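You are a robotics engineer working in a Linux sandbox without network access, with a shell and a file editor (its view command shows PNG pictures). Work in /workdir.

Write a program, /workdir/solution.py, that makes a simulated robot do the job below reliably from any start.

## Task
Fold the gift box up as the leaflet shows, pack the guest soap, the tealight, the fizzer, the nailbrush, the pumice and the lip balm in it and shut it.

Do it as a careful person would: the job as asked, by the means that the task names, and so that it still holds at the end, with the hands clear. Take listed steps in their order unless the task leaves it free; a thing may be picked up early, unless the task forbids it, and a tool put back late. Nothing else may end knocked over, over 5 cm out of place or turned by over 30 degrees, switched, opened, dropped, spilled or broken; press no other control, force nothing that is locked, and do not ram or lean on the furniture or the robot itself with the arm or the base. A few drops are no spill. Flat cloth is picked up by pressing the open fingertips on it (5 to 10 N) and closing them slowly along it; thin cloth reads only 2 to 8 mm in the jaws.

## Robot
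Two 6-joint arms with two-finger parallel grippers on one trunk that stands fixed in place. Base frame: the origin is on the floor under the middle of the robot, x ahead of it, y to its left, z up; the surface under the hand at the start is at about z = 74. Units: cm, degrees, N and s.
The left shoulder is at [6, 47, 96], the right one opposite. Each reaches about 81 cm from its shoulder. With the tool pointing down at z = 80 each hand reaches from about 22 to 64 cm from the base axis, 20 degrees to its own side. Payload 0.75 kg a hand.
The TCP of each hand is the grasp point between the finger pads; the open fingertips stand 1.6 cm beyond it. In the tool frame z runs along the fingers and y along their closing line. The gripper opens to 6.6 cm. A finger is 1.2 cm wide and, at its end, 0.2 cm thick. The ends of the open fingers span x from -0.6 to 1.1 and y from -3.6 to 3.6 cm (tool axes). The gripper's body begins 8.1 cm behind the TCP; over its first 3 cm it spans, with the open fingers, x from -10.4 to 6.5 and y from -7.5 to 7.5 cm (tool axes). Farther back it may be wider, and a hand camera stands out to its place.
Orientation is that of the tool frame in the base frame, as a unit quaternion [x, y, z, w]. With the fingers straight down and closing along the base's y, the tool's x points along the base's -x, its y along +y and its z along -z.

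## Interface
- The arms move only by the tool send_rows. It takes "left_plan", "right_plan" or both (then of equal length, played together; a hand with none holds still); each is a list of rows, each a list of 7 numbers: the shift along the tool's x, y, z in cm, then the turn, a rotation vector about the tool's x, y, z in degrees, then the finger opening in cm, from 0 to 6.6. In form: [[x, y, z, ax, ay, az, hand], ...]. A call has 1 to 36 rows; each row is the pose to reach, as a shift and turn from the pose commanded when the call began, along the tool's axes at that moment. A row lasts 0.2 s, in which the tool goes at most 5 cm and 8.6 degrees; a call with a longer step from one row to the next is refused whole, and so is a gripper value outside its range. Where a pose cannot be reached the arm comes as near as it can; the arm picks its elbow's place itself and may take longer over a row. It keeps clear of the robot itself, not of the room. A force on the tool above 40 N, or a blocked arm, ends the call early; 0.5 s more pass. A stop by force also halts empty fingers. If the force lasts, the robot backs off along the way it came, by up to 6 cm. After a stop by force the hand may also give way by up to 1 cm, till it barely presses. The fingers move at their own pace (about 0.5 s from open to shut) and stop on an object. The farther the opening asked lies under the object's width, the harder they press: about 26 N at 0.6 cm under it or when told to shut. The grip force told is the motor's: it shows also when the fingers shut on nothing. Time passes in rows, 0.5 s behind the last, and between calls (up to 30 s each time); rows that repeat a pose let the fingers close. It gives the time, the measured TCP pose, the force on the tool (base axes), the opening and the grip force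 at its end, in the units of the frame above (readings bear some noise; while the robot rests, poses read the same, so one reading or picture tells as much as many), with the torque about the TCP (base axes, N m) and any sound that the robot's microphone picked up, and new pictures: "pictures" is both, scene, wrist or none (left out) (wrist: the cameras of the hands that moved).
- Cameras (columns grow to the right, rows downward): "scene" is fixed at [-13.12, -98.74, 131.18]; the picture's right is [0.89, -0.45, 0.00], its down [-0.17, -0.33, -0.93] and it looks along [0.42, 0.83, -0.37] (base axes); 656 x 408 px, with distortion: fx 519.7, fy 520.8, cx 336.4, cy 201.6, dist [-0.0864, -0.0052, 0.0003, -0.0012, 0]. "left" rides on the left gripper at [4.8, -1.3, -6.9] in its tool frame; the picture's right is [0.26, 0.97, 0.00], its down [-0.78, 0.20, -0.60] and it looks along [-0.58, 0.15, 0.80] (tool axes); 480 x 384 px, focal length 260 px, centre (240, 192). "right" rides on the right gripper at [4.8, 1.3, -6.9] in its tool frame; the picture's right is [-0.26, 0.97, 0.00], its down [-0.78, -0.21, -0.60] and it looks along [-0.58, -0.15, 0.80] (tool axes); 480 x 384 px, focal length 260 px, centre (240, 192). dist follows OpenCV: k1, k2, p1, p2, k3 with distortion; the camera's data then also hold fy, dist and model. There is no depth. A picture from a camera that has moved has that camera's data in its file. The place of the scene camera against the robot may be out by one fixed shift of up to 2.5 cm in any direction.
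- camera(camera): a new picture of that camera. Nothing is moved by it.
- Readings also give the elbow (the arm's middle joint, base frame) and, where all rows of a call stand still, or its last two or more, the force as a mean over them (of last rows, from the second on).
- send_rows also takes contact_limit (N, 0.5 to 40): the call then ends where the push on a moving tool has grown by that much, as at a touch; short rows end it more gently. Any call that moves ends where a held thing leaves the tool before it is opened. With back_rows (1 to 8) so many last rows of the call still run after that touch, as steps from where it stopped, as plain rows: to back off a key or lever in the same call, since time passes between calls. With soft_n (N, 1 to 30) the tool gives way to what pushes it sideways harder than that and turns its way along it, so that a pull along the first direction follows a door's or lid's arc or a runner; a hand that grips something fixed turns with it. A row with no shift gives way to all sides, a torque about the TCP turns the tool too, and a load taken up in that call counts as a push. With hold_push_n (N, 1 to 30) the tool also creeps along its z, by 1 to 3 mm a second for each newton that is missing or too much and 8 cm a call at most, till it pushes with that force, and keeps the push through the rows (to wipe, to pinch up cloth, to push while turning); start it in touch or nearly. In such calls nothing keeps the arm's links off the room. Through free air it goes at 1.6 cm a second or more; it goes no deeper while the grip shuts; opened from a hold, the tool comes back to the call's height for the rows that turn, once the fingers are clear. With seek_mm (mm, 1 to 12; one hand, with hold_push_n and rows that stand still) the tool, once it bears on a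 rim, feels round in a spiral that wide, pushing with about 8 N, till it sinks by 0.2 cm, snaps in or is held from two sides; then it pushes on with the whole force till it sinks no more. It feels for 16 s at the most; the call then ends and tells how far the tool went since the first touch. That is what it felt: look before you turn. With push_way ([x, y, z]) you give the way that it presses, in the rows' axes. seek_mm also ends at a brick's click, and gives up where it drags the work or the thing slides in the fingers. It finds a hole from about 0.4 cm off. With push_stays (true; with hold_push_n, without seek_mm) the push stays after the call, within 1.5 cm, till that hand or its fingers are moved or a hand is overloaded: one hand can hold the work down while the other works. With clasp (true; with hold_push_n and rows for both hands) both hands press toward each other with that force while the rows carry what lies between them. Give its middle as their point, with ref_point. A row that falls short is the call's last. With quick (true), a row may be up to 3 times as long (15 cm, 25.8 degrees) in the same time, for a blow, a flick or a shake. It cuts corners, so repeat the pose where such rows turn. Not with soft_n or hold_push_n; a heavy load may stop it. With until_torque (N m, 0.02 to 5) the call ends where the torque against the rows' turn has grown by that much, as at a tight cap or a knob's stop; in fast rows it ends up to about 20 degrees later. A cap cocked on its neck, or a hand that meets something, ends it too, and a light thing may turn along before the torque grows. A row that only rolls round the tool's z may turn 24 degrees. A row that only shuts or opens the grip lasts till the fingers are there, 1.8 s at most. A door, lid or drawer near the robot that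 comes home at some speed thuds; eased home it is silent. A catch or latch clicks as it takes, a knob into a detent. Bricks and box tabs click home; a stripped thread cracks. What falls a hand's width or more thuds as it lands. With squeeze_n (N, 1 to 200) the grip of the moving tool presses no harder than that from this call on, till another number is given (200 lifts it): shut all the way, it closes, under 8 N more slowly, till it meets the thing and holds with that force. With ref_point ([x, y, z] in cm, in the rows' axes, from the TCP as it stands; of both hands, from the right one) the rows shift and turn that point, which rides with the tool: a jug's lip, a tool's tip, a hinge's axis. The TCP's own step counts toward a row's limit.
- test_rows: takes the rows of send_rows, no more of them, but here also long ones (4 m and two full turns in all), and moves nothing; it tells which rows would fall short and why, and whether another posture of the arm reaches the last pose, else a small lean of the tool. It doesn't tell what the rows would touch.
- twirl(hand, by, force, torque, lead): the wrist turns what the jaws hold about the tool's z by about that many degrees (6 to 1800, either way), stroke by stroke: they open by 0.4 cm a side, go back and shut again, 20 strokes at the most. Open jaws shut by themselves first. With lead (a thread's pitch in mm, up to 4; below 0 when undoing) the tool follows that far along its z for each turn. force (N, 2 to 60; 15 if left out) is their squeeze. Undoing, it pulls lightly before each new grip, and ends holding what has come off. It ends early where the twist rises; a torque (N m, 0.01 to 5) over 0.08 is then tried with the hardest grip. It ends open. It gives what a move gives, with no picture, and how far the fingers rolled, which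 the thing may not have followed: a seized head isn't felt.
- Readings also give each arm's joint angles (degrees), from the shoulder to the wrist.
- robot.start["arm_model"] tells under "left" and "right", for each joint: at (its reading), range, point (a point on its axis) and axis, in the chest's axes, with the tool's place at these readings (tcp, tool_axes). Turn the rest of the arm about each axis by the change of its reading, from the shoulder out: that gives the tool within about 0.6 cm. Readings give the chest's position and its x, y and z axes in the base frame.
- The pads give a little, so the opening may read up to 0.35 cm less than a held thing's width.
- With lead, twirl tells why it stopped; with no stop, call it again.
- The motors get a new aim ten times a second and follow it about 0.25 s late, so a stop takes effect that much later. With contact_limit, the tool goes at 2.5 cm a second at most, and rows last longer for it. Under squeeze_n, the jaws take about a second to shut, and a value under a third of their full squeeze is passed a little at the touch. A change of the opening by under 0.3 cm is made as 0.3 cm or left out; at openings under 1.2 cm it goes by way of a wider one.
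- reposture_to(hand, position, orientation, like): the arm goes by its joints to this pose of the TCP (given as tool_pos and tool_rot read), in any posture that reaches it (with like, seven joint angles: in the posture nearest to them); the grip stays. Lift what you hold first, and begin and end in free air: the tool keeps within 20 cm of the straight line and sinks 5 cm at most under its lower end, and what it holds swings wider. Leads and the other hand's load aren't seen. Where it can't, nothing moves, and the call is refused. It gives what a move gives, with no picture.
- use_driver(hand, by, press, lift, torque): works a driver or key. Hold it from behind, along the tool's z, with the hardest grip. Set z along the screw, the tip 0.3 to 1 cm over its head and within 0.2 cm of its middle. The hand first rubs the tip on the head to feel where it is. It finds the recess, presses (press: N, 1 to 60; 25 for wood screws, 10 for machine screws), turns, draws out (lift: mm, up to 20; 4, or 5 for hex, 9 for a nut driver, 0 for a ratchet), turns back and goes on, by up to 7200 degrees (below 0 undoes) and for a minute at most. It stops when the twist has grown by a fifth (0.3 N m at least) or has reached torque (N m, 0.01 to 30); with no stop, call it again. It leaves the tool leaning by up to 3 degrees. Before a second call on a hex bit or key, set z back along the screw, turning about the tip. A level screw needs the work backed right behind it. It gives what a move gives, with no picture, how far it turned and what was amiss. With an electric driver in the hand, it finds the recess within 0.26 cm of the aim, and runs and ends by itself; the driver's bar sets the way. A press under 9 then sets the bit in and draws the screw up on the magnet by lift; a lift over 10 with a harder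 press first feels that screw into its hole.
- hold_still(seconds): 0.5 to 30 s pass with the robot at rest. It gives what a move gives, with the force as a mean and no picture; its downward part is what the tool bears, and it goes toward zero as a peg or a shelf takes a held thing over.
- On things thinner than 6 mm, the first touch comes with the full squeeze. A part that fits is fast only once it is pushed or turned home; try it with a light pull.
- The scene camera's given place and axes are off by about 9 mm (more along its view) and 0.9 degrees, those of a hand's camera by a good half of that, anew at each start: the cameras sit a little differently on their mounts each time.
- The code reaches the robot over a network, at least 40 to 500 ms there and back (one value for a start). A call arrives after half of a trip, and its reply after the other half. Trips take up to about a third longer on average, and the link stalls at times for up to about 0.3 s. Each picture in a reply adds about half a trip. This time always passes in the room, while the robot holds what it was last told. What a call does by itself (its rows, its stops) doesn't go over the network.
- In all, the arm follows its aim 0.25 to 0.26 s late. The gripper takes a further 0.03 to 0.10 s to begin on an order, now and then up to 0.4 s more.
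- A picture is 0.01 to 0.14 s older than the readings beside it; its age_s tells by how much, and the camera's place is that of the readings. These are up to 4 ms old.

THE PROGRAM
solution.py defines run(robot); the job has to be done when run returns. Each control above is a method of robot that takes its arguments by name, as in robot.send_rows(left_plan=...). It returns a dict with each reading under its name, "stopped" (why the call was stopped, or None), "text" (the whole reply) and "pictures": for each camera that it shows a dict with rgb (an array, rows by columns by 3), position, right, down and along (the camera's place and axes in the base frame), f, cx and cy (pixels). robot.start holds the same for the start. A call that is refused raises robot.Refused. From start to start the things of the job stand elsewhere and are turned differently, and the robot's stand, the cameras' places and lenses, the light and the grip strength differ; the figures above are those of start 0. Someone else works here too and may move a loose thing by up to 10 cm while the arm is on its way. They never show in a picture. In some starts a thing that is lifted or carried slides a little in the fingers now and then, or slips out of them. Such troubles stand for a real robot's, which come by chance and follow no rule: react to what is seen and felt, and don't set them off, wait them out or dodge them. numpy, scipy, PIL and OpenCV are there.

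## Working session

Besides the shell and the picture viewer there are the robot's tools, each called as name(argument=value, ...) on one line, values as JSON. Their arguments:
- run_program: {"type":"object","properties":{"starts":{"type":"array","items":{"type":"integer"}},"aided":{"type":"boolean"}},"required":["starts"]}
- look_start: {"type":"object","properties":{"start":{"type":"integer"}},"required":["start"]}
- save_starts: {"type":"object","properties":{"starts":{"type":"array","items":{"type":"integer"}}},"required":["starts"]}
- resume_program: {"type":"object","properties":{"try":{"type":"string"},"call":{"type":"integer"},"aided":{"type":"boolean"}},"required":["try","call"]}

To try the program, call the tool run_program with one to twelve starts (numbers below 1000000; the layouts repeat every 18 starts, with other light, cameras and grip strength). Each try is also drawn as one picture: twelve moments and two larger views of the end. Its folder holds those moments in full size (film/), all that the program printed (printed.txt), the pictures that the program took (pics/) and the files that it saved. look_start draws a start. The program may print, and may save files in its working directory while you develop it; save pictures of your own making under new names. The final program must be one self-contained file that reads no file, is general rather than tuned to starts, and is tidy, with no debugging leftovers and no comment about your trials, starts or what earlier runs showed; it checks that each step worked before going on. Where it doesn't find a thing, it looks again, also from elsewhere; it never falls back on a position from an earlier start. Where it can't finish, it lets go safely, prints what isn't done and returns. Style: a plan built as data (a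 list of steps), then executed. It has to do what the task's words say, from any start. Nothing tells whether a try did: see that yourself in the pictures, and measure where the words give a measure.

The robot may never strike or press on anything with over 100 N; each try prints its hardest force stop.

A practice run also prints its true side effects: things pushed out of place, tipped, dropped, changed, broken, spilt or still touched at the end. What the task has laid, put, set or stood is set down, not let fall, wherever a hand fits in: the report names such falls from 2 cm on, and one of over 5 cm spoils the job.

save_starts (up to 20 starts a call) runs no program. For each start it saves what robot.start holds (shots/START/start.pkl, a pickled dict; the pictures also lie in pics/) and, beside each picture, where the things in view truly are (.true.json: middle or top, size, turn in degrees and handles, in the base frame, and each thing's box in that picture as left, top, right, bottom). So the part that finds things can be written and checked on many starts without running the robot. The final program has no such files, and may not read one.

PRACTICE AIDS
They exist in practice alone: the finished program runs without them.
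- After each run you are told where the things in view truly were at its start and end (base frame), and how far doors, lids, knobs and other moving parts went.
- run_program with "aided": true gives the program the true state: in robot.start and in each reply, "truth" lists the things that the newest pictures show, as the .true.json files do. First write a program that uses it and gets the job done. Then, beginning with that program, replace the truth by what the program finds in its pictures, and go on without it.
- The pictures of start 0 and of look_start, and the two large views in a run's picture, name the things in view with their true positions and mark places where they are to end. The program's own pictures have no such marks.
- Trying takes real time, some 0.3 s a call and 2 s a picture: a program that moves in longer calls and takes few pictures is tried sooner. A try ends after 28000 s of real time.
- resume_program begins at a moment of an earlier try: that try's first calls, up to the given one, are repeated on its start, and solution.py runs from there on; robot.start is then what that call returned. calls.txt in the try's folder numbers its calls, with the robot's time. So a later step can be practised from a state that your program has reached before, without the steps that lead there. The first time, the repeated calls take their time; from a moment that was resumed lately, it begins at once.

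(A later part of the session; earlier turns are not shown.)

```bash
cd /workdir; cat src/a_geom.py src/b_arm.py src/c_hands.py
```

```text
from contextlib import suppress
from functools import cache, cached_property
from itertools import product, zip_longest
from typing import Callable, NamedTuple

import numpy as np
import cv2
from scipy.ndimage import map_coordinates, median_filter
from scipy.spatial.distance import cdist
from scipy.spatial.transform import Rotation

TABLE = 74.0
UP = np.array([0.0, 0.0, 1.0])


class Failed(Exception):
    """A step could not be done."""


# ---------------------------------------------------------------- geometry

def vec(*parts):
    return np.array(parts, float)


def unit(v):
    v = np.asarray(v, float)
    return v / np.linalg.norm(v)


def cos(angle):
    return np.cos(np.radians(angle))


def sin(angle):
    return np.sin(np.radians(angle))


def heading(v):
    return float(np.degrees(np.arctan2(v[1], v[0])))


def wrap(angle):
    return (angle + 180.0) % 360.0 - 180.0


def rot_x(a):
    c, s = cos(a), sin(a)
    return np.array([[1, 0, 0], [0, c, -s], [0, s, c]])


def rot_y(a):
    c, s = cos(a), sin(a)
    return np.array([[c, 0, s], [0, 1, 0], [-s, 0, c]])


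def rot_z(a):
    c, s = cos(a), sin(a)
    return np.array([[c, -s, 0], [s, c, 0], [0, 0, 1]])


def turn(v):
    """The matrix of a rotation vector in degrees."""
    x, y, z = v
    angle = (x * x + y * y + z * z) ** 0.5
    if angle < 1e-9:
        return np.eye(3)
    k = np.array([[0, -z, y], [z, 0, -x], [-y, x, 0]]) / angle
    return np.eye(3) + sin(angle) * k + (1 - cos(angle)) * (k @ k)


def turn_vector(rot):
    return Rotation.from_matrix(rot).as_rotvec(degrees=True)


def tool_axes(along, back):
    """The tool's axes from the way its fingers point and the side that its camera is on."""
    z = unit(along)
    x = unit(back - z * (back @ z))
    return np.column_stack([x, np.cross(z, x), z])


def leaning(azimuth, lean, roll):
    """Fingers that point down but for a lean toward an azimuth; at no roll the camera is under them."""
    return rot_z(azimuth) @ rot_y(180 - lean) @ rot_z(roll)


def solve(residuals, guess, mean, spread, noise, reach, rounds=3):
    """Gauss-Newton with a prior, in which residuals beyond reach count less. Gives values and covariance."""
    x = np.array(guess, float)
    for _ in range(rounds):
        r = residuals(x)
        jac = np.column_stack([(residuals(x + step) - r) / 1e-3 for step in np.diag(spread * 1e-3)])
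        weight = 1 / (1 + (r / reach) ** 2) / noise ** 2
        normal = jac.T @ (jac * weight[:, None]) + np.eye(len(x))
        x = x - spread * np.linalg.solve(normal, jac.T @ (weight * r) + (x - mean) / spread)
    return x, np.linalg.inv(normal) * np.outer(spread, spread)


# ---------------------------------------------------------------- the arms

UPPER_ARM = vec(6, 0, 30)
FOREARM = 30.0
WRIST_TO_TCP = 20.0
TIP = vec(0.4, 0, 1.6)
WIDE_OPEN = 6.6
JOINT_RANGE = np.array([[-170, 170], [-100, 68], [19, 172], [-168, 168], [10, 120], [-168, 168]])
JOINT_FRICTION = vec(0.27, 0.74, 0.48, 0.25, 0.13, 0.35)
JOINT_SAG = vec(0, 1.6, 0.53, 0.48, 0.3, 0)
JOINT_GIVE = vec(0.85, 0.25, 0.15, 0.5, 0.25, 1.0)
# Joint offsets, shift and tilt of the shoulder, shift and turn of the camera on its mount.
CALIBRATION_SPREAD = vec(1.5, 1.5, 1.5, 4, 3, 4, 0.8, 0.8, 0.8, 0.5, 0.5, 0.5, 0.5, 0.6, 0.4, 0.4, 0.4)


class Arm:
    """An arm's kinematics, its calibration and what it was last told. Poses are those of the fingertips."""

    def __init__(self, name, reply):
        self.name = name
        self.sign = 1 if name == "right" else -1
        self.shoulder = vec(6, -47 * self.sign, 96)
        self.calibration = np.zeros(len(CALIBRATION_SPREAD))
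        self.opening = WIDE_OPEN
        self.steady = False
        self.read(reply)
        self.take_up()

    def read(self, reply):
        self.joints = np.array(reply[self.name + "_joint angles"], float)[[0, 1, 3, 4, 5, 6]]
        self.gap = float(reply[self.name + "_opening"])
        self.force = np.array(reply[self.name + "_wrist_force"], float)

    def take_up(self):
        """Go on from the readings, where the command is not known."""
        self.aim = self.joints.copy()
        self.drag = np.zeros(6)
        self.command = self.nominal(self.joints - self.sag(self.joints))[:2]
        self.known = False

    def nominal(self, q):
        """TCP, tool axes, elbow and wrist of the ideal arm."""
        upper = rot_z(self.sign * q[0]) @ rot_y(q[1])
        elbow = self.shoulder + upper @ UPPER_ARM
        fore = upper @ rot_y(q[2])
        wrist = elbow + FOREARM * fore[:, 2]
        rot = fore @ rot_z(self.sign * q[3]) @ rot_y(q[4]) @ rot_z(self.sign * q[5])
        return wrist + WRIST_TO_TCP * rot[:, 2], rot, elbow, wrist

    def pose(self, q=None, calibration=None):
        """Where the fingertips truly are at these readings."""
        c = self.calibration if calibration is None else calibration
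        tcp, rot, _, _ = self.nominal((self.joints if q is None else q) + c[:6])
        tilt = turn((c[9], c[10], 0))
        return self.shoulder + c[6:9] + tilt @ (tcp + rot @ TIP - self.shoulder), tilt @ rot

    @property
    def goal(self):
        return self.pose(self.aim)

    def mount(self, calibration=None):
        """The camera's place and axes, from the fingertips."""
        c = self.calibration if calibration is None else calibration
        s = self.sign
        axes = np.array([[-0.2565 * s, -0.775, -0.5775], [0.9665, -0.2058 * s, -0.1531 * s], [0, -0.5975, 0.8019]])
        return vec(4.8, 1.3 * s, -6.9) - TIP + c[11:14], turn(c[14:17]) @ axes

    def camera(self, q, calibration=None):
        tip, rot = self.pose(q, calibration)
        place, axes = self.mount(calibration)
        return tip + rot @ place, rot @ axes

    def reach(self, tips, rots):
        """The readings at which the fingertips have these poses, and how far inside its range each lies."""
        c = self.calibration
        tilt = turn((c[9], c[10], 0))
        rots = tilt.T @ np.asarray(rots)
        wrist = (np.asarray(tips) - self.shoulder - c[6:9]) @ tilt - rots @ (TIP + WRIST_TO_TCP * UP)
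        upper = np.linalg.norm(UPPER_ARM)
        crank = np.arctan2(UPPER_ARM[0], UPPER_ARM[2])
        stretch = (np.sum(wrist ** 2, -1) - upper ** 2 - FOREARM ** 2) / (2 * upper * FOREARM)
        bend = np.arccos(np.clip(stretch, -1, 1))
        azimuth = np.arctan2(wrist[..., 1], wrist[..., 0])
        rise = (np.arctan2(np.hypot(wrist[..., 0], wrist[..., 1]), wrist[..., 2])
                - np.arctan2(FOREARM * np.sin(bend), upper + FOREARM * np.cos(bend)))
        ca, sa, cp, sp = np.cos(azimuth), np.sin(azimuth), np.cos(rise + bend), np.sin(rise + bend)
        fore = np.stack([np.stack([ca * cp, sa * cp, -sp], -1), np.stack([-sa, ca, 0 * ca], -1),
                         np.stack([ca * sp, sa * sp, cp], -1)], -2)
        m = fore @ rots
        q = np.degrees(np.stack([self.sign * azimuth, rise - crank, bend + crank,
                                 self.sign * np.arctan2(m[..., 1, 2], m[..., 0, 2]),
                                 np.arccos(np.clip(m[..., 2, 2], -1, 1)),
                                 self.sign * np.arctan2(m[..., 2, 1], -m[..., 2, 0])], -1)) - c[:6]
        margin = np.minimum(q - JOINT_RANGE[:, 0], JOINT_RANGE[:, 1] - q).min(-1)
        return q, margin - 100 * np.maximum(stretch - 1, 0)

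    def sag(self, q):
        """How far the weight of the arm turns each joint past its command."""
        _, rot, elbow, wrist = self.nominal(q)
        base = rot_z(self.sign * q[0])
        fore = base @ rot_y(q[1] + q[2])
        hand = 9 * rot[:, 2]

        def moment(axis, lever):
            return lever[0] * axis[1] - lever[1] * axis[0]

        beyond_elbow = 1.3 * (wrist - elbow) + 0.9 * hand
        return JOINT_SAG * vec(0, moment(base[:, 1], 2.1 * (elbow - self.shoulder) + beyond_elbow) / 100,
                               moment(base[:, 1], beyond_elbow) / 50,
                               self.sign * moment(fore[:, 2], hand) / 9,
                               moment((fore @ rot_z(self.sign * q[3]))[:, 1], hand) / 9, 0)

    def pressing(self, tip, rot, force):
        """The pose to aim at so that the soft arm bears on what it touches here with this force."""
        q = self.reach(tip, rot)[0]
        return self.pose(q + self.give(q) @ force)

    def give(self, q):
        """How far each joint yields to a newton along each axis at the fingertips."""
        levers = np.array([self.pose(q + step)[0] for step in 0.01 * np.eye(6)]) - self.pose(q)[0]
        return JOINT_GIVE[:, None] * levers / np.radians(0.01) / 100

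    def order(self, q):
        """Aim at these readings: the command makes up for sag and for friction the way each joint turns."""
        if not self.steady:
            self.drag = np.clip(self.drag + (q - self.aim) / (0.3 * JOINT_FRICTION), -1, 1)
        self.aim = q
        self.command = self.nominal(q - self.sag(q) + JOINT_FRICTION * self.drag)[:2]
        return self.command


HAND_CORNERS = np.array([(x, y, z) for x, y in ((-10.8, 2.5), (-10.8, -2.5), (6.1, 2.5), (6.1, -2.5), (-2, 7.5), (2, 7.5),
                                                (-2, -7.5), (2, -7.5)) for z in (-9.7, -13)] + [(0, 3.5, 0), (0, -3.5, 0)])


def between(a, b, count):
    """Poses from just after a up to b, along a straight line."""
    spin = turn_vector(a[1].T @ b[1])
    return [(a[0] + (b[0] - a[0]) * t, a[1] @ turn(spin * t)) for t in np.arange(1, count + 1) / count]


class Hands:
    """Plays paths of both arms as rows and keeps the last reply."""

    def __init__(self, robot):
        self.robot = robot
        self.reply = robot.start
        self.clicks = 0
        self.left, self.right = self.arms = [Arm(name, robot.start) for name in ("left", "right")]

    def other(self, arm):
        return self.left if arm is self.right else self.right

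    def take(self, reply):
        self.reply = reply
        self.clicks += reply["text"].count("click")
        for arm in self.arms:
            arm.read(reply)

    def anchor(self, arm):
        """Make the arm's command known by giving it outright; the hand has to be in free air."""
        if arm.known:
            return
        tcp, rot = arm.order(arm.aim)
        like = np.insert(arm.aim, 2, 0)
        self.take(self.robot.reposture_to(hand=arm.name, position=tcp.tolist(), like=like.tolist(),
                                          orientation=Rotation.from_matrix(rot).as_quat().tolist()))
        arm.known = True

    def line(self, arm, poses, speed, start=None):
        """Rows (readings, opening) through poses (tip, axes[, opening]) at a speed in cm a second."""
        rows = []
        last, opening = (arm.goal, arm.opening) if start is None else (arm.pose(start[0]), start[1])
        for pose in poses:
            count = int(np.ceil(max(np.linalg.norm(pose[0] - last[0]) / min(0.2 * speed, 2.5),
                                    np.linalg.norm(turn_vector(last[1].T @ pose[1])) / 5, 1) - 1e-6))
            steps = between(last, pose, count)
            q, margin = arm.reach([s[0] for s in steps], [s[1] for s in steps])
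            if margin.min() < -4:
                raise Failed("the %s arm can't reach %s" % (arm.name, np.round(pose[0], 1)))
            openings = np.linspace(opening, pose[2] if len(pose) > 2 else opening, count + 1)[1:]
            rows += zip(q, openings)
            last, opening = pose, openings[-1]
        return rows

    def swing(self, arm, q, opening, start=None, above=TABLE + 7):
        """Rows that take the joints evenly to these readings, with the shoulder raised to stay above a height."""
        begin = arm.aim if start is None else start[0]

        def lowest(joints):
            tip, rot = arm.pose(joints)
            return tip[2] + (HAND_CORNERS @ rot[2]).min()

        def course(t, lift):
            return begin + (q - begin) * t - vec(0, lift * np.sin(np.pi * t), 0, 0, 0, 0)

        times = np.linspace(0, 1, 9)
        above = min(above, lowest(begin), lowest(q)) - 0.1
        lift = next((k for k in range(0, 30, 2) if all(lowest(course(t, k)) > above for t in times)), 30)
        poses = [arm.nominal(course(t, lift))[:2] for t in times]
        pace = max(max(np.linalg.norm(b[0] - a[0]) / 4.5, np.linalg.norm(turn_vector(a[1].T @ b[1])) / 13)
                   for a, b in zip(poses, poses[1:]))
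        count = int(np.ceil(max(8 * pace, np.abs(q - begin).max() / 14, 1)))
        return [(course(t, lift), opening) for t in np.arange(1, count + 1) / count]

    def follow(self, arm, course, opening):
        """Rows along a course of joint readings, as few as the pace allows."""
        poses = [arm.nominal(q)[:2] for q in course]
        pace = max(max(np.linalg.norm(b[0] - a[0]) / 4.5, np.linalg.norm(turn_vector(a[1].T @ b[1])) / 13)
                   for a, b in zip(poses, poses[1:]))
        count = int(np.ceil(max((len(course) - 1) * pace, np.abs(course[-1] - course[0]).max() / 14, 1)))
        times, known = np.arange(1, count + 1) / count, np.linspace(0, 1, len(course))
        return [(np.array([np.interp(t, known, joint) for joint in np.transpose(course)]), opening) for t in times]

    def play(self, plans, rest=0, **options):
        """Play the rows of one or both arms together; rest adds still rows. Says whether all were played."""
        plans = {arm: rows for arm, rows in plans.items() if rows}
        if not plans:
            return True
        length = max(map(len, plans.values())) + rest
        plans = {arm: rows + rows[-1:] * (length - len(rows)) for arm, rows in plans.items()}
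        pictures = options.pop("pictures", None)
        for first in range(0, length, 36):
            call = dict(options)
            if pictures and first + 36 >= length:
                call["pictures"] = pictures
            for arm, rows in plans.items():
                last = tcp, rot = arm.command
                call[arm.name + "_plan"] = plan = []
                for q, opening in rows[first:first + 36]:
                    now = arm.order(q)
                    if (np.linalg.norm(now[0] - last[0]) > 4.9
                            or np.linalg.norm(turn_vector(last[1].T @ now[1])) > 8.4):
                        call["quick"] = True
                    plan.append([*map(float, rot.T @ (now[0] - tcp)), *map(float, turn_vector(rot.T @ now[1])),
                                 float(np.clip(opening, 0, WIDE_OPEN))])
                    last, arm.opening = now, opening
            self.take(self.robot.send_rows(**call))
            if self.reply["stopped"] or "out of reach" in self.reply["text"]:
                for arm in self.arms if self.reply["stopped"] else plans:
                    arm.take_up()
                return False
        return True

    def move(self, arm, poses, speed=8.0, **options):
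        return self.play({arm: self.line(arm, poses, speed)}, **options)

    def view(self, arm):
        """What the arm's camera sees now."""
        picture = self.reply.get("pictures", {}).get(arm.name)
        if picture is None:
            picture = self.robot.camera(camera=arm.name)["pictures"][arm.name]
        return View(picture, arm)
```

```bash
cd /workdir; cat src/d_box.py src/h_stroke.py src/i_folds.py
```

```text
# ---------------------------------------------------------------- the box

CARD = 0.3


class Panel:
    """A piece of the flat blank in the box's own axes, x across the box and y toward the lid.
    The first two corners are the ends of the crease that joins it to its parent."""

    def __init__(self, parent, *corners):
        self.parent = parent
        self.corners = np.array([(x, y, CARD / 2) for x, y in corners])
        self.crease = self.corners[:2].mean(0)
        along = np.abs(unit(self.corners[1] - self.corners[0]))
        out = unit((self.corners[2] - self.crease) * (1 - along))
        self.axes = np.column_stack([out, along, UP])
        self.length, self.half, _ = ((self.corners - self.crease) @ self.axes).max(0)

    def edges(self):
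        """The ends of each edge and the way out of the panel there."""
        for a, b in zip(self.corners, np.roll(self.corners, -1, 0)):
            normal = unit(np.cross(b - a, UP))
            yield a, b, normal * np.sign(normal @ (a - self.corners.mean(0)))


def whole(parent, *corners):
    """A panel across the box's middle, from its corners on one side."""
    first, *others = corners
    return Panel(parent, (-first[0], first[1]), *corners, *((-x, y) for x, y in reversed(others)))


def pair(name, parent, *corners):
    """A panel on each side of the box, from its corners on the right."""
    return {side + " " + name: Panel(parent.replace("its", side), *((sign * x, y) for x, y in corners))
            for side, sign in (("right", 1), ("left", -1))}


PANELS = {"base": whole(None, (9.15, -7.4), (9.15, 7.42)),
          "front wall": whole("base", (9.15, -7.4), (9.15, -12.11)),
          "wall top": whole("front wall", (8.82, -12.11), (8.8, -12.77)),
          "inner wall": whole("wall top", (8.8, -12.77), (8.64, -17.4)),
          **pair("tab", "inner wall", (3.4, -17.4), (6.4, -17.4), (6.4, -17.7), (3.4, -17.7)),
          **pair("side", "base", (9.15, -7.07), (9.15, 7.07), (13.89, 7.07), (13.89, -7.07)),
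          **pair("front ear", "its side", (9.35, -7.07), (13.7, -7.07), (13.7, -11), (12.8, -12.99), (9.35, -12.99)),
          **pair("back ear", "its side", (9.35, 7.07), (13.7, 7.07), (13.7, 10.4), (12.7, 12.35), (9.35, 12.35)),
          "back wall": whole("base", (9.15, 7.42), (9.15, 12.11)),
          "lid": whole("back wall", (8.72, 12.11), (8.72, 25.9)),
          **pair("wing", "lid", (8.72, 12.4), (8.72, 25.22), (12.62, 23.62), (12.62, 16.85), (11.65, 15.03),
                 (10.68, 13.72), (9.6, 12.87)),
          "flap": whole("lid", (8.2, 25.9), (7.12, 29.8))}


def family(panel):
    """A panel and all that hang on it."""
    return [panel] + [name for child in PANELS if PANELS[child].parent == panel for name in family(child)]


def rolled(wall, fold):
    """The angles of the front's three creases, when its inner half is folded so far over."""
    top = min(max(fold / 2, fold - 14), 90)
    return {"front wall": wall, "wall top": top, "inner wall": fold - top}


class Box:
    """Where the box lies (x, y and turn) and how far each crease is bent."""

    def __init__(self, place, angles=None):
        self.place = np.array(place, float)
        self.angles = dict.fromkeys(PANELS, 0.0) | (angles or {})
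        self.carried = {"base": (vec(place[0], place[1], TABLE), rot_z(place[2]))}

    def bent(self, angles):
        return Box(self.place, self.angles | angles)

    def at(self, place):
        return Box(place, self.angles)

    def point(self, x, y, z=0.0):
        return self.carried["base"][0] + self.way(x, y, z)

    def way(self, x, y, z=0.0):
        return self.carried["base"][1] @ (x, y, z)

    def carry(self, name):
        """The shift and turn that take a panel's points on the flat blank to where they are now."""
        if name not in self.carried:
            panel = PANELS[name]
            shift, rot = self.carry(panel.parent)
            bend = turn(self.angles[name] * vec(panel.axes[1, 0], -panel.axes[0, 0], 0))
            self.carried[name] = shift + rot @ (panel.crease - bend @ panel.crease), rot @ bend
        return self.carried[name]

    def frame(self, name):
        """The middle of a panel's crease, and its axes: out from the crease, along it, and off its inner face."""
        shift, rot = self.carry(name)
        return shift + rot @ PANELS[name].crease, rot @ PANELS[name].axes

    def on(self, name, out, along=0.0, off=0.0):
        crease, axes = self.frame(name)
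        return crease + axes @ (out, along, off)

    def corners(self, name):
        shift, rot = self.carry(name)
        return shift + PANELS[name].corners @ rot.T

    def blocks(self, without=()):
        """The panels as blocks: middle, axes and half size."""
        return [(self.on(name, panel.length / 2), self.frame(name)[1], vec(panel.length / 2, panel.half, CARD / 2))
                for name, panel in PANELS.items() if name not in without and "tab" not in name]


# ---------------------------------------------------------------- the hands' shape and what is in their way

ROBOT_BODY = [(vec(0, 0, 76), np.eye(3), vec(19.7, 70, 9)), (vec(0, 0, 100), np.eye(3), vec(12, 35, 40))]


def finger_points(opening):
    """Points on the edges of the fingers, from the middle of the fingertips, and the room that each wants."""
    points = [(x, side * (opening / 2 + y), -d, 0.09 * d - 0.12)
              for side in (1, -1) for d in (0, 0.6, 1.2, 1.9, 2.7, 3.6, 4.6, 5.7, 7)
              for x in (-0.47 - 0.35 * d, 0.47 + 0.21 * d) for y in (0, min(0.26 + 0.41 * d, 2.2))]
    return np.array(points)


def hand_balls(opening):
    """Balls that fill the hand: middle and radius. The first eight are the fingers."""
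    fingers = [(-0.07 * d, side * (opening / 2 + 0.6 * r), -d, r) for d, r in ((1, 0.8), (3, 1.4), (5.5, 2), (8, 2.2))
               for side in (1, -1)]
    rail = [(-0.4, y, -11.2, 2.3) for y in (-5.6, -2.8, 0, 2.8, 5.6)]
    return np.array(fingers + rail + [(-8.4, 0, -11, 3), (-4.5, 0, -12.5, 2.5), (4.4, 0, -9.3, 2.6),
                                      (0, 0, -14.5, 3.7), (0, 0, -18, 3.5), (0, 0, -21.6, 3.5)])


def placed(shape, tips, rots):
    """A shape's points at one or many poses of the fingertips."""
    return np.asarray(tips)[..., None, :] + shape[:, :3] @ np.swapaxes(rots, -1, -2)


def distance(points, blocks):
    """How far each point is from the nearest block."""
    flat = points.reshape(-1, 3)
    nearest = np.full(len(flat), np.inf)
    for middle, axes, half in blocks:
        x, y, z = np.abs(axes.T @ flat.T - (middle @ axes)[:, None]) - half[:, None]
        outside = np.sqrt(np.maximum(x, 0) ** 2 + np.maximum(y, 0) ** 2 + np.maximum(z, 0) ** 2)
        nearest = np.minimum(nearest, outside + np.minimum(np.maximum(np.maximum(x, y), z), 0))
    return nearest.reshape(points.shape[:-1])


def room(tips, rots, opening, blocks, for_fingers=None):
    """The room that the hand has at each pose: that of its fingers beyond what they want, and that of its body."""
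    fingers, body = finger_points(opening), hand_balls(opening)[8:]
    points, balls = placed(fingers, tips, rots), placed(body, tips, rots)
    fine = np.minimum(distance(points, blocks if for_fingers is None else for_fingers), points[..., 2] - TABLE)
    rough = np.minimum(distance(balls, blocks + ROBOT_BODY), balls[..., 2] - TABLE)
    return (fine - fingers[:, 3]).min(-1), (rough - body[:, 3]).min(-1)


def apart(tips, rots, opening, other):
    """The gap between a hand at each pose and the other arm's hand as it stands."""
    mine, theirs = hand_balls(opening), hand_balls(other.opening)
    gaps = cdist(placed(mine, tips, rots).reshape(-1, 3), placed(theirs, *other.pose())) - theirs[:, 3]
    return (gaps.min(1).reshape(len(tips), -1) - mine[:, 3]).min(1)


# ---------------------------------------------------------------- strokes: fingertip paths with forces

NONE = np.zeros(3)


class Touch(NamedTuple):
    """A fingertip's place on a path, the box as it is then, the force, the way into what is touched, the opening,
    the hand's turn from that of the stroke, and how far up the finger the card may bear."""
    point: np.ndarray
    box: Box
    force: np.ndarray = NONE
    into: np.ndarray = -UP
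    opening: float = 0.0
    pitch: np.ndarray = np.eye(3)
    span: float = 0.0

    def harder(self, extra):
        return self._replace(force=self.force + extra * unit(self.force))


class Stroke(NamedTuple):
    """A path, the turns of the hand that may do it, the way its working finger faces (none if both work alike),
    the panels it works on, by how much the fingers may be short of room, and the range that each joint wants spare."""
    touches: list
    turns: np.ndarray
    facing: np.ndarray = UP
    panels: tuple = ()
    slack: float = 1e-3
    spare: float = 28.0

    def pose(self, touch, turns):
        """The fingertips' pose at a touch, for one turn of the hand or many."""
        side = -np.sign(turns[..., 1] @ self.facing)[..., None]
        rots = touch.pitch @ turns
        x, y, z = np.moveaxis(touch.into @ rots, -1, 0)
        thick = np.maximum(y * side[..., 0], 0) if touch.opening > 0 else np.abs(y)
        flank = np.maximum(0.21 * x, -0.35 * x) + 0.41 * thick - z
        bulge = 0.47 * np.abs(x) + 0.26 * thick + touch.span * np.maximum(flank, 0)
        return touch.point - side * rots[..., 1] * touch.opening / 2 - touch.into * bulge[..., None], rots


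def ramps(facing, tilts, yaws=(0,), spins=range(-50, 51, 5)):
    """Turns of the hand in which the inner face of a finger looks a level way, tilted up like a ramp."""
    down = [np.array([[0, s, 0], [s, 0, 0], [0, 0, -1]]) for s in (1, -1)]
    return np.array([rot_z(heading(facing) + yaw) @ rot_y(-tilt) @ rot_x(spin) @ hand
                     for tilt in tilts for yaw in yaws for spin in spins for hand in down])


def pointers(leans, toward=(1, 0), spread=180):
    """Turns of the hand in which the fingers lean toward a level way, give or take a spread."""
    return np.array([leaning(heading(toward) + azimuth, lean, roll) for lean in leans
                     for azimuth in np.arange(-spread, spread + 1, 15) for roll in range(-180, 180, 20)])


def swept(stroke, turn_of_hand, arm=None):
    """The balls of a hand along a stroke; with an arm, where it is told to be as it presses."""
    balls = []
    for touch in stroke.touches:
        pose, shape = stroke.pose(touch, turn_of_hand), hand_balls(touch.opening)
        pose = arm.pressing(*pose, touch.force) if arm and touch.force.any() else pose
        balls.append(np.column_stack([placed(shape, *pose), shape[:, 3]]))
    return np.concatenate(balls)


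def rank(arm, stroke, things):
    """The turns of the hand in which an arm can do a stroke, best first, with how good each is (0 to 1)."""
    turns, worth = stroke.turns, np.ones(len(stroke.turns))
    for touch in stroke.touches:
        worth = np.minimum(worth, arm.reach(*stroke.pose(touch, turns))[1] / (0.9 * stroke.spare) - 0.11)
    for touch in stroke.touches:
        turns, worth = turns[worth > 0], worth[worth > 0]
        fine, rough = room(*stroke.pose(touch, turns), touch.opening, touch.box.blocks() + things,
                           touch.box.blocks(stroke.panels) + things)
        worth = np.minimum(worth, np.minimum((fine / stroke.slack + 1) / 2, rough / 2))
    turns, worth = turns[worth > 0], worth[worth > 0]
    order = np.argsort(-worth, kind="stable")
    return turns[order], worth[order]


def cast(arms, work, holds, things):
    """Share a stroke and one of some holds, the earlier the better, out between the arms.
    Gives the worth, the working arm, both hands' turns and the hold."""
    best = 0, None, None, None, None
    for arm, other in (arms, arms[::-1]):
        turns, worth = rank(arm, work, things)
        paths = {}
        for place, hold in enumerate(holds):
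            liking = 0.8 ** place
            if not len(turns) or liking * worth[0] <= best[0]:
                break
            held, held_worth = rank(other, hold, things)
            shape = hand_balls(hold.touches[-1].opening)
            balls = placed(shape, *hold.pose(hold.touches[-1], held))
            for k in np.unique(np.geomspace(1, len(turns), 16).astype(int) - 1):
                if not len(held) or liking * worth[k] <= best[0]:
                    break
                if k not in paths:
                    paths[k] = np.concatenate([swept(work, turns[k]), swept(work, turns[k], arm) - (0, 0, 0, 1.5)])
                gaps = (cdist(balls.reshape(-1, 3), paths[k][:, :3]) - paths[k][:, 3]).min(1).reshape(len(held), -1)
                both = liking * np.minimum(np.minimum(held_worth, worth[k]), (gaps - shape[:, 3]).min(1) / 3)
                if both.max() > best[0]:
                    best = both.max(), arm, turns[k], held[both.argmax()], hold
    return best


# ---------------------------------------------------------------- the strokes that fold the box

def torque(panel, angle, rest=0.0):
    """What a crease resists with at an angle, in N cm; up to where it was bent before, it is a spring."""
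    rest = max(rest, 0.0)
    before = 13 + rest / 0.6
    return (PANELS[panel].half * np.interp(max(angle, before), (13, 90, 160), (3.2, 3.5, 5.6))
            * np.clip((angle - rest) / (before - rest), 0.05, 1))


def bearing(box, point, rise, force, states):
    """The touches of a hold: open fingers above a point shut and press on it, clear of the box in some states."""
    return [Touch(point + rise * UP, box, opening=WIDE_OPEN), Touch(point + rise * UP, box),
            *(Touch(point + 0.7 * UP, state) for state in (*states, box)),
            Touch(point, box, -5 * UP), Touch(point, box, -force * UP)]


def holding(box, x, y, force, states=()):
    """Shut fingers that press the card to the table."""
    return Stroke(bearing(box, box.point(x, y, CARD), 8, force, states), pointers((20, 30, 38)))


def sliding(box, place):
    """Shut fingers press on the middle of the flat blank and draw it over the table."""
    end = box.at(place)
    begin, stop = box.point(0, 5, CARD), end.point(0, 5, CARD)
    pull = 2.5 * unit(stop - begin) - 7 * UP
    return Stroke([*bearing(box, begin, 8, 7, ())[:3], Touch(begin, box, -7 * UP),
                   Touch(begin, box, pull), Touch(stop, end, pull), Touch(stop, end, -7 * UP),
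                   Touch(stop + 0.7 * UP, end), Touch(stop + 7 * UP, end)], pointers((20, 30, 38)))


def carrying(box, side, place):
    """The fingers take a standing side and lead the box over the table."""
    def at(share, opening, out=2.4):
        spin = share * wrap(place[2] - box.place[2])
        state = box.at((*(box.place + share * (place - box.place))[:2], box.place[2] + spin))
        return Touch(state.on(side, 2.4) + (out - 2.4) * UP, state, opening=opening, pitch=rot_z(spin))

    touches = [at(0, WIDE_OPEN, 9), at(0, 3, 8), at(0, 3), *(at(share, 0.01) for share in np.linspace(0, 1, 5)), at(1, 3), at(1, 3, 8)]
    return Stroke(touches, ramps(box.way(1, 0), (0,), spins=range(-40, 41, 5)), NONE, (side,))


def prying(box, panel, along, hinge, push, overhang):
    """A finger slides up to a flat panel's edge, sinks its pad below it, pushes on it, lifts it and lets it down.
    Where the edge hangs over that of the table, the finger sinks without being pressed."""
    length, away = PANELS[panel].length, 1.3
    out = box.bent({hinge: 0, panel: 0}).frame(panel)[1][:, 0]
    edge = box.on(panel, length, along, -CARD / 2) * (1, 1, 0) + TABLE * UP
    lever = (edge - box.frame(hinge)[0]) @ out
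    down, sink = (5, 5) if overhang else (2, 20)
    touches = [Touch(edge + away * out + 6 * UP, box), Touch(edge + away * out + UP, box),
               Touch(edge + away * out, box, -6 * UP), Touch(edge + 0.6 * out, box, -(down + 1) * UP - 4 * out),
               *(Touch(edge, box, -force * UP - push * out) for force in (down, sink, down))]
    for a in (4, 8, 12, 17, 24, 32):
        state = box.bent({hinge: box.angles[hinge] + a})
        point = edge + state.on(panel, length, along) - box.on(panel, length, along)
        touches.append(Touch(point, state, (torque(hinge, a) / lever + 4 - down - push * sin(a)) * UP - push * out,
                             pitch=turn(min(1.5 * a, 15) * np.cross(UP, out))))
    touches += [touches[-1]._replace(force=NONE), Touch(point + (away + 1.2) * out, box),
                Touch(edge + (away + 0.2) * out + 2 * UP, box)]
    touches = [touch._replace(opening=WIDE_OPEN) for touch in touches]
    return Stroke(touches, ramps(-out, (5,)), -out, (panel,))


def bending(box, panel, along, angle):
    """A finger gets under a panel's raised edge, carries it up and over, and goes back."""
    length, begin = PANELS[panel].length, box.angles[panel]
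    out = box.bent({panel: 0}).frame(panel)[1][:, 0]

    def at(a, share=1.0):
        state = box.bent({panel: a})
        normal = state.frame(panel)[1][:, 2]
        if a < 90:
            point = state.on(panel, length, along, -CARD / 2)
            return Touch(point - UP * min(1.5, point[2] - TABLE - 0.1), state, share * torque(panel, a, begin) / length * normal)
        return Touch(state.on(panel, length - 1.5, along, -CARD / 2), state,
                     share * torque(panel, a, begin) / (length - 1.2) * normal, normal)

    under = at(min(begin, 89), 0).point
    start = [Touch(under + 1.5 * out + 6 * UP, box), Touch(under + 1.5 * out, box), Touch(under, box, -5 * out)]
    over = [at(a) for a in (30, 45, 60, 75) if a > begin + 5] + [at(a) for a in np.linspace(90, angle, 5)]
    back = [at(angle - 25, 0.5), at(angle - 50, 0.2), at(angle - 80, 0), at(angle - 100, 0)]
    back.append(back[-1]._replace(point=back[-1].point + 5 * UP))
    touches = [touch._replace(opening=WIDE_OPEN) for touch in start + over + back]
    return Stroke(touches, ramps(-out, (8, 14, 20, 28), (0, -12, 12)), -out, (panel,))


def sweeping(box, ear, angle):
    """Shut fingers push an ear round its upright crease, low and far out so that its side stays, and go back."""
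    side, radius = PANELS[ear].parent, PANELS[ear].length - 1.3

    def at(a, away=0.0, push=1.0):
        state = box.bent({ear: a})
        crease, axes = state.frame(ear)
        point = crease + radius * axes[:, 0] - (CARD / 2 + away) * axes[:, 2]
        return Touch(point - 0.9 * UP, state, push * torque(ear, a, begin) / radius * axes[:, 2], axes[:, 2], span=1.8)

    begin = box.angles[ear]
    first, last = at(begin, 1.5, 0), at(angle - 85, 0.8, 0)
    touches = [at(a) for a in np.linspace(begin + 5, angle, 8)] + [at(angle - 25, 0, 0.5), at(angle - 50, 0, 0), last]
    touches = [first._replace(point=first.point + 6 * UP), first, *touches]
    done = box.bent({ear: 90, side: 90})
    inward, end = done.frame(side)[1][:, 2], np.sign(PANELS[ear].crease[1]) * 6.3
    for along, off, force in ((1.7 * end, 2, 0), (end, 2, 0), (end, CARD / 2, 4), (end, 2, 0)):
        touches.append(Touch(done.on(side, 3.2, along, -off), done, force * inward, inward, span=1.8))
    touches.append(touches[-1]._replace(point=touches[-1].point + 5 * UP))
    return Stroke(touches, pointers((30, 38, 45), -box.bent({ear: 0}).frame(ear)[1][:, 0], 15), UP, (ear, side))


def rolling(box):
    """One finger raises the front wall and turns the inner wall over; with the other it pinches the two together."""
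    out = box.way(0, -1)
    under, rest = box.point(0, -17.3, 0.3), box.angles["wall top"] + box.angles["inner wall"]

    def tilted(angle):
        return turn(angle * np.cross(UP, out))

    touches = [Touch(under + 1.5 * out + 6 * UP, box, pitch=tilted(40)), Touch(under + 1.5 * out, box, pitch=tilted(40)),
               Touch(under, box, -2 * out, pitch=tilted(40))]
    for wall, opening in ((25, 0), (40, 1.5), (55, 3.0), (72, 4.5)):
        now = box.bent(rolled(wall, 13))
        touches.append(Touch(now.on("inner wall", 4.63, 0, -CARD / 2) - 1.6 * UP, now,
                             3.3 * now.frame("inner wall")[1][:, 2], -UP, opening, tilted(40)))
    for fold, tilt in ((30, 40), (50, 40), (70, 35), (90, 25), (110, 10), (128, 0), (143, 0)):
        now = box.bent(rolled(90, fold))
        lever = np.interp(fold, (30, 110, 143), (3.3, 3.4, 4.4))
        normal, point = now.frame("inner wall")[1][:, 2], now.on("inner wall", lever, 0, -CARD / 2)
        force = 24 / lever * normal * torque("inner wall", fold, rest) / torque("inner wall", fold)
        opening = ((box.point(0, -7.55) - point) @ out) / cos(tilt) + np.interp(fold, (30, 50, 110), (2, 1.2, 0))
        if fold > 90:
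            force = force * UP - 5 * out
        touches.append(Touch(point, now, force, normal, opening, tilted(tilt)))
    for opening, press in ((3.3, 7), (2.5, 2), (1.8, 0), (1.2, 0)):
        touches.append(Touch(box.point(0, opening - 7.55, CARD), now, -press * UP - 4 * out, opening=opening))
    return Stroke(touches, ramps(out, (0,), spins=range(-30, 31, 5)), out, ("front wall", "wall top", "inner wall"))


def astride(box, height, opening, down=0.0, out=0.0, tilt=0.0):
    """The fingers on both sides of the doubled front wall; with a tilt the inner one is the higher."""
    return Touch(box.point(0, opening / 2 - 7.15, height), box, box.way(0, -out, -down), opening=opening,
                 pitch=turn(box.way(tilt, 0)))


def on_front(box, height, force=0.0):
    """Shut fingers on the front wall's top, or above it."""
    return Touch(box.point(0, -6.85, 5.1 + height), box, -force * UP)


def on_lid(box, wall, lid, reach, force, away=0.0):
    """Shut fingers that press on the lid's outer face."""
    state = box.bent({"back wall": wall, "lid": lid})
    normal = state.frame("lid")[1][:, 2]
    return Touch(state.on("lid", reach, 0, -CARD / 2 - away), state, force * normal, normal)


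def on_flap(box, lid, flap, away=0.0):
    """Shut fingers with the flap's end on their back, where it can slide."""
    state, rest, length = box.bent({"back wall": 90, "lid": lid, "flap": flap}), box.angles["flap"], PANELS["flap"].length
    end = state.on("flap", length, 0, -CARD / 2)
    below = min(np.interp(flap, (rest, 100), (0.8, 1.6)), end[2] - TABLE - 5.1)
    return Touch(end + box.way(0, 0.35 * below - away, 0.3 * away - below), state,
                 (not away) * torque("flap", flap, rest) / length * box.way(0, 0.95, 0.3), box.way(0, 1))


def under_lid(box, wall, lid, force, away=0.0):
    """Shut fingers with the lid's end on their back."""
    state = box.bent({"back wall": wall, "lid": lid})
    point = state.on("lid", PANELS["lid"].length, 0, -CARD / 2) + box.way(0, away - 1, -2.3)
    return Touch(np.maximum(point, (-np.inf, -np.inf, TABLE + 0.1)), state, force * state.frame("lid")[1][:, 2])


def hoisting(box, wing):
    """The fingers take a wing and swing the lid up by it, so that the back wall's crease bends and not the lid's."""
    facing = box.way(1, 0)

    def at(wall, opening, out=2.2, force=0.0):
        state = box.bent({"back wall": wall, "lid": box.angles["lid"] + force})
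        axes = state.frame("lid")[1]
        return Touch(state.on(wing, out, 1.2) - facing * opening / 2, state, force * (axes[:, 2] + axes[:, 0]), -UP, opening,
                     turn(0.5 * wall * facing))

    begin = box.angles["back wall"]
    touches = [at(begin, 3, 8), at(begin, 3), at(begin, 0.01)]
    touches += [at(wall, 0.01, force=2.5) for wall in np.linspace(begin + 8, 62, 6)]
    touches += [at(48, 0.01), at(32, 0.01), at(32, 3), at(32, 3, 8)]
    return Stroke(touches, ramps(facing, (0,), spins=range(-35, 36, 5)), facing, (wing,))


def uprighting(box):
    """The way up from where the lid rests: under its end and down its face, till the back wall stands."""
    wall, lid = box.angles["back wall"], box.angles["lid"]
    first = under_lid(box, wall, lid, 0, 3.5) if wall + lid < 60 else on_lid(box, wall, lid, 11.5, 0, 2)
    touches = [first._replace(point=first.point + box.way(0, 2, 8)), first]
    touches += [under_lid(box, slope - lid - 4, lid + 4, 1.5) for slope in (40, 54) if slope > wall + lid + 4]
    touches += [on_lid(box, slope - lid - 6, lid + 6, reach, force)
                for slope, reach, force in ((68, 11.5, 2), (78, 9, 2.5), (86, 7, 3)) if slope > wall + lid + 6]
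    return touches + [on_lid(box, 90, lid + 10, 5, 4), on_lid(box, 90, max(lid + 14, 25), 4.5, 6)]


def raising(box):
    """Shut fingers raise the lid till the back wall stands, and let it sink back."""
    touches = uprighting(box)
    touches += [on_lid(box, 75, 8, 7, 1), on_lid(box, 62, 6, 11.5, 0), under_lid(box, 42, 5, 0, 3)]
    touches.append(touches[-1]._replace(point=touches[-1].point + box.way(0, 2, 8)))
    return Stroke(touches, pointers((46, 52, 58), box.way(0, -1), 30), UP, ("lid", "flap"))


def steadying(box, x, force, states):
    """Shut fingers that press on the front wall's top from outside."""
    return Stroke(bearing(box, box.point(x, -7.25, 5.0), 5, force, states), pointers((32, 38, 44), box.way(0, 1), 45))


def lowering(box):
    """Shut fingers push the lid from behind till the back wall stands and the lid is half way down."""
    wall, lid = box.angles["back wall"], box.angles["lid"]
    if lid < 25:
        return uprighting(box) + [on_lid(box, 90, angle, reach, force)
                                  for angle, reach, force in ((35, 6, 5), (43, 8, 4), (47, 9.3, 3.5))]
    first, end = on_lid(box, wall, lid, 3, 0, 2), max(lid + 4, 47)
    return [first._replace(point=first.point + box.way(0, 2, 6)), first,
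            *(on_lid(box, wall + share * (90 - wall), lid + share * (end - lid), 3, 5 * share)
              for share in np.linspace(0, 1, 5)), on_lid(box, 90, end, 6, 4), on_lid(box, 90, end, 9.3, 3.5)]


def tucking(box, fold):
    """Touches on the lid and on its flap: the flap is folded back so far, and both go down till it is at the wall."""
    begin, rest = box.angles["lid"], box.angles["flap"]
    states = [(begin, flap, 0.5) for flap in np.linspace(rest, fold, 6)[1:]]
    states += [(lid, fold, 0.75) for lid in (60, 65, 70) if lid > begin + 2]
    pairs = []
    for lid, flap, share in states:
        tuck = on_flap(box, lid, flap)
        moment = np.cross(tuck.force, tuck.point - tuck.box.frame("lid")[0]) @ box.way(1, 0)
        pairs.append((pressing(box, lid, share * (torque("lid", lid) + moment) / 9), tuck))
    return pairs


def leaving(box):
    """Touches on the lid, which goes on down, and of the fingers that draw back from its flap."""
    return [(pressing(box, lid, 8.5), Touch(box.point(0, y, z), box, box.way(0, push), box.way(0, 1)))
            for lid, y, z, push in ((73, -5.2, 5.1, 7), (75, -5.3, 5.1, 7), (76, -5.7, 5.2, 6), (78, -6.1, 5.4, 5),
                                    (80, -6.6, 5.7, 3), (82, -7.4, 6.2, 0), (84, -9, 7.5, 0))]


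def pressing(box, lid, force, away=0.0):
    return on_lid(box, 90, lid, 9, force, away)


def patting(box):
    """Shut fingers press the lid home, lightly, so that their tips do not catch in the card."""
    touches = [pressing(box, 93, force, away) for force, away in ((0, 6), (0, 2.5), (3.5, 0), (0, 1), (0, 6))]
    return Stroke(touches, pointers((38, 46, 54)), UP, ("lid", "flap", "back wall"))


def shutting(box):
    touches = lowering(box) + [pressing(box, 60, 8), pressing(box, 77, 8)] + patting(box).touches[2:]
    return Stroke(touches, pointers((46, 52, 58), box.way(0, -1), 30), UP, ("lid", "flap", "back wall"))


def handling(box, point, turns, opening):
    """The fingers come down on both sides of a point of a floor."""
    return Stroke([Touch(point + rise * UP, box, opening=opening) for rise in (8.5, 3, 0.35)], turns, NONE, (), 0.5, 14)
```

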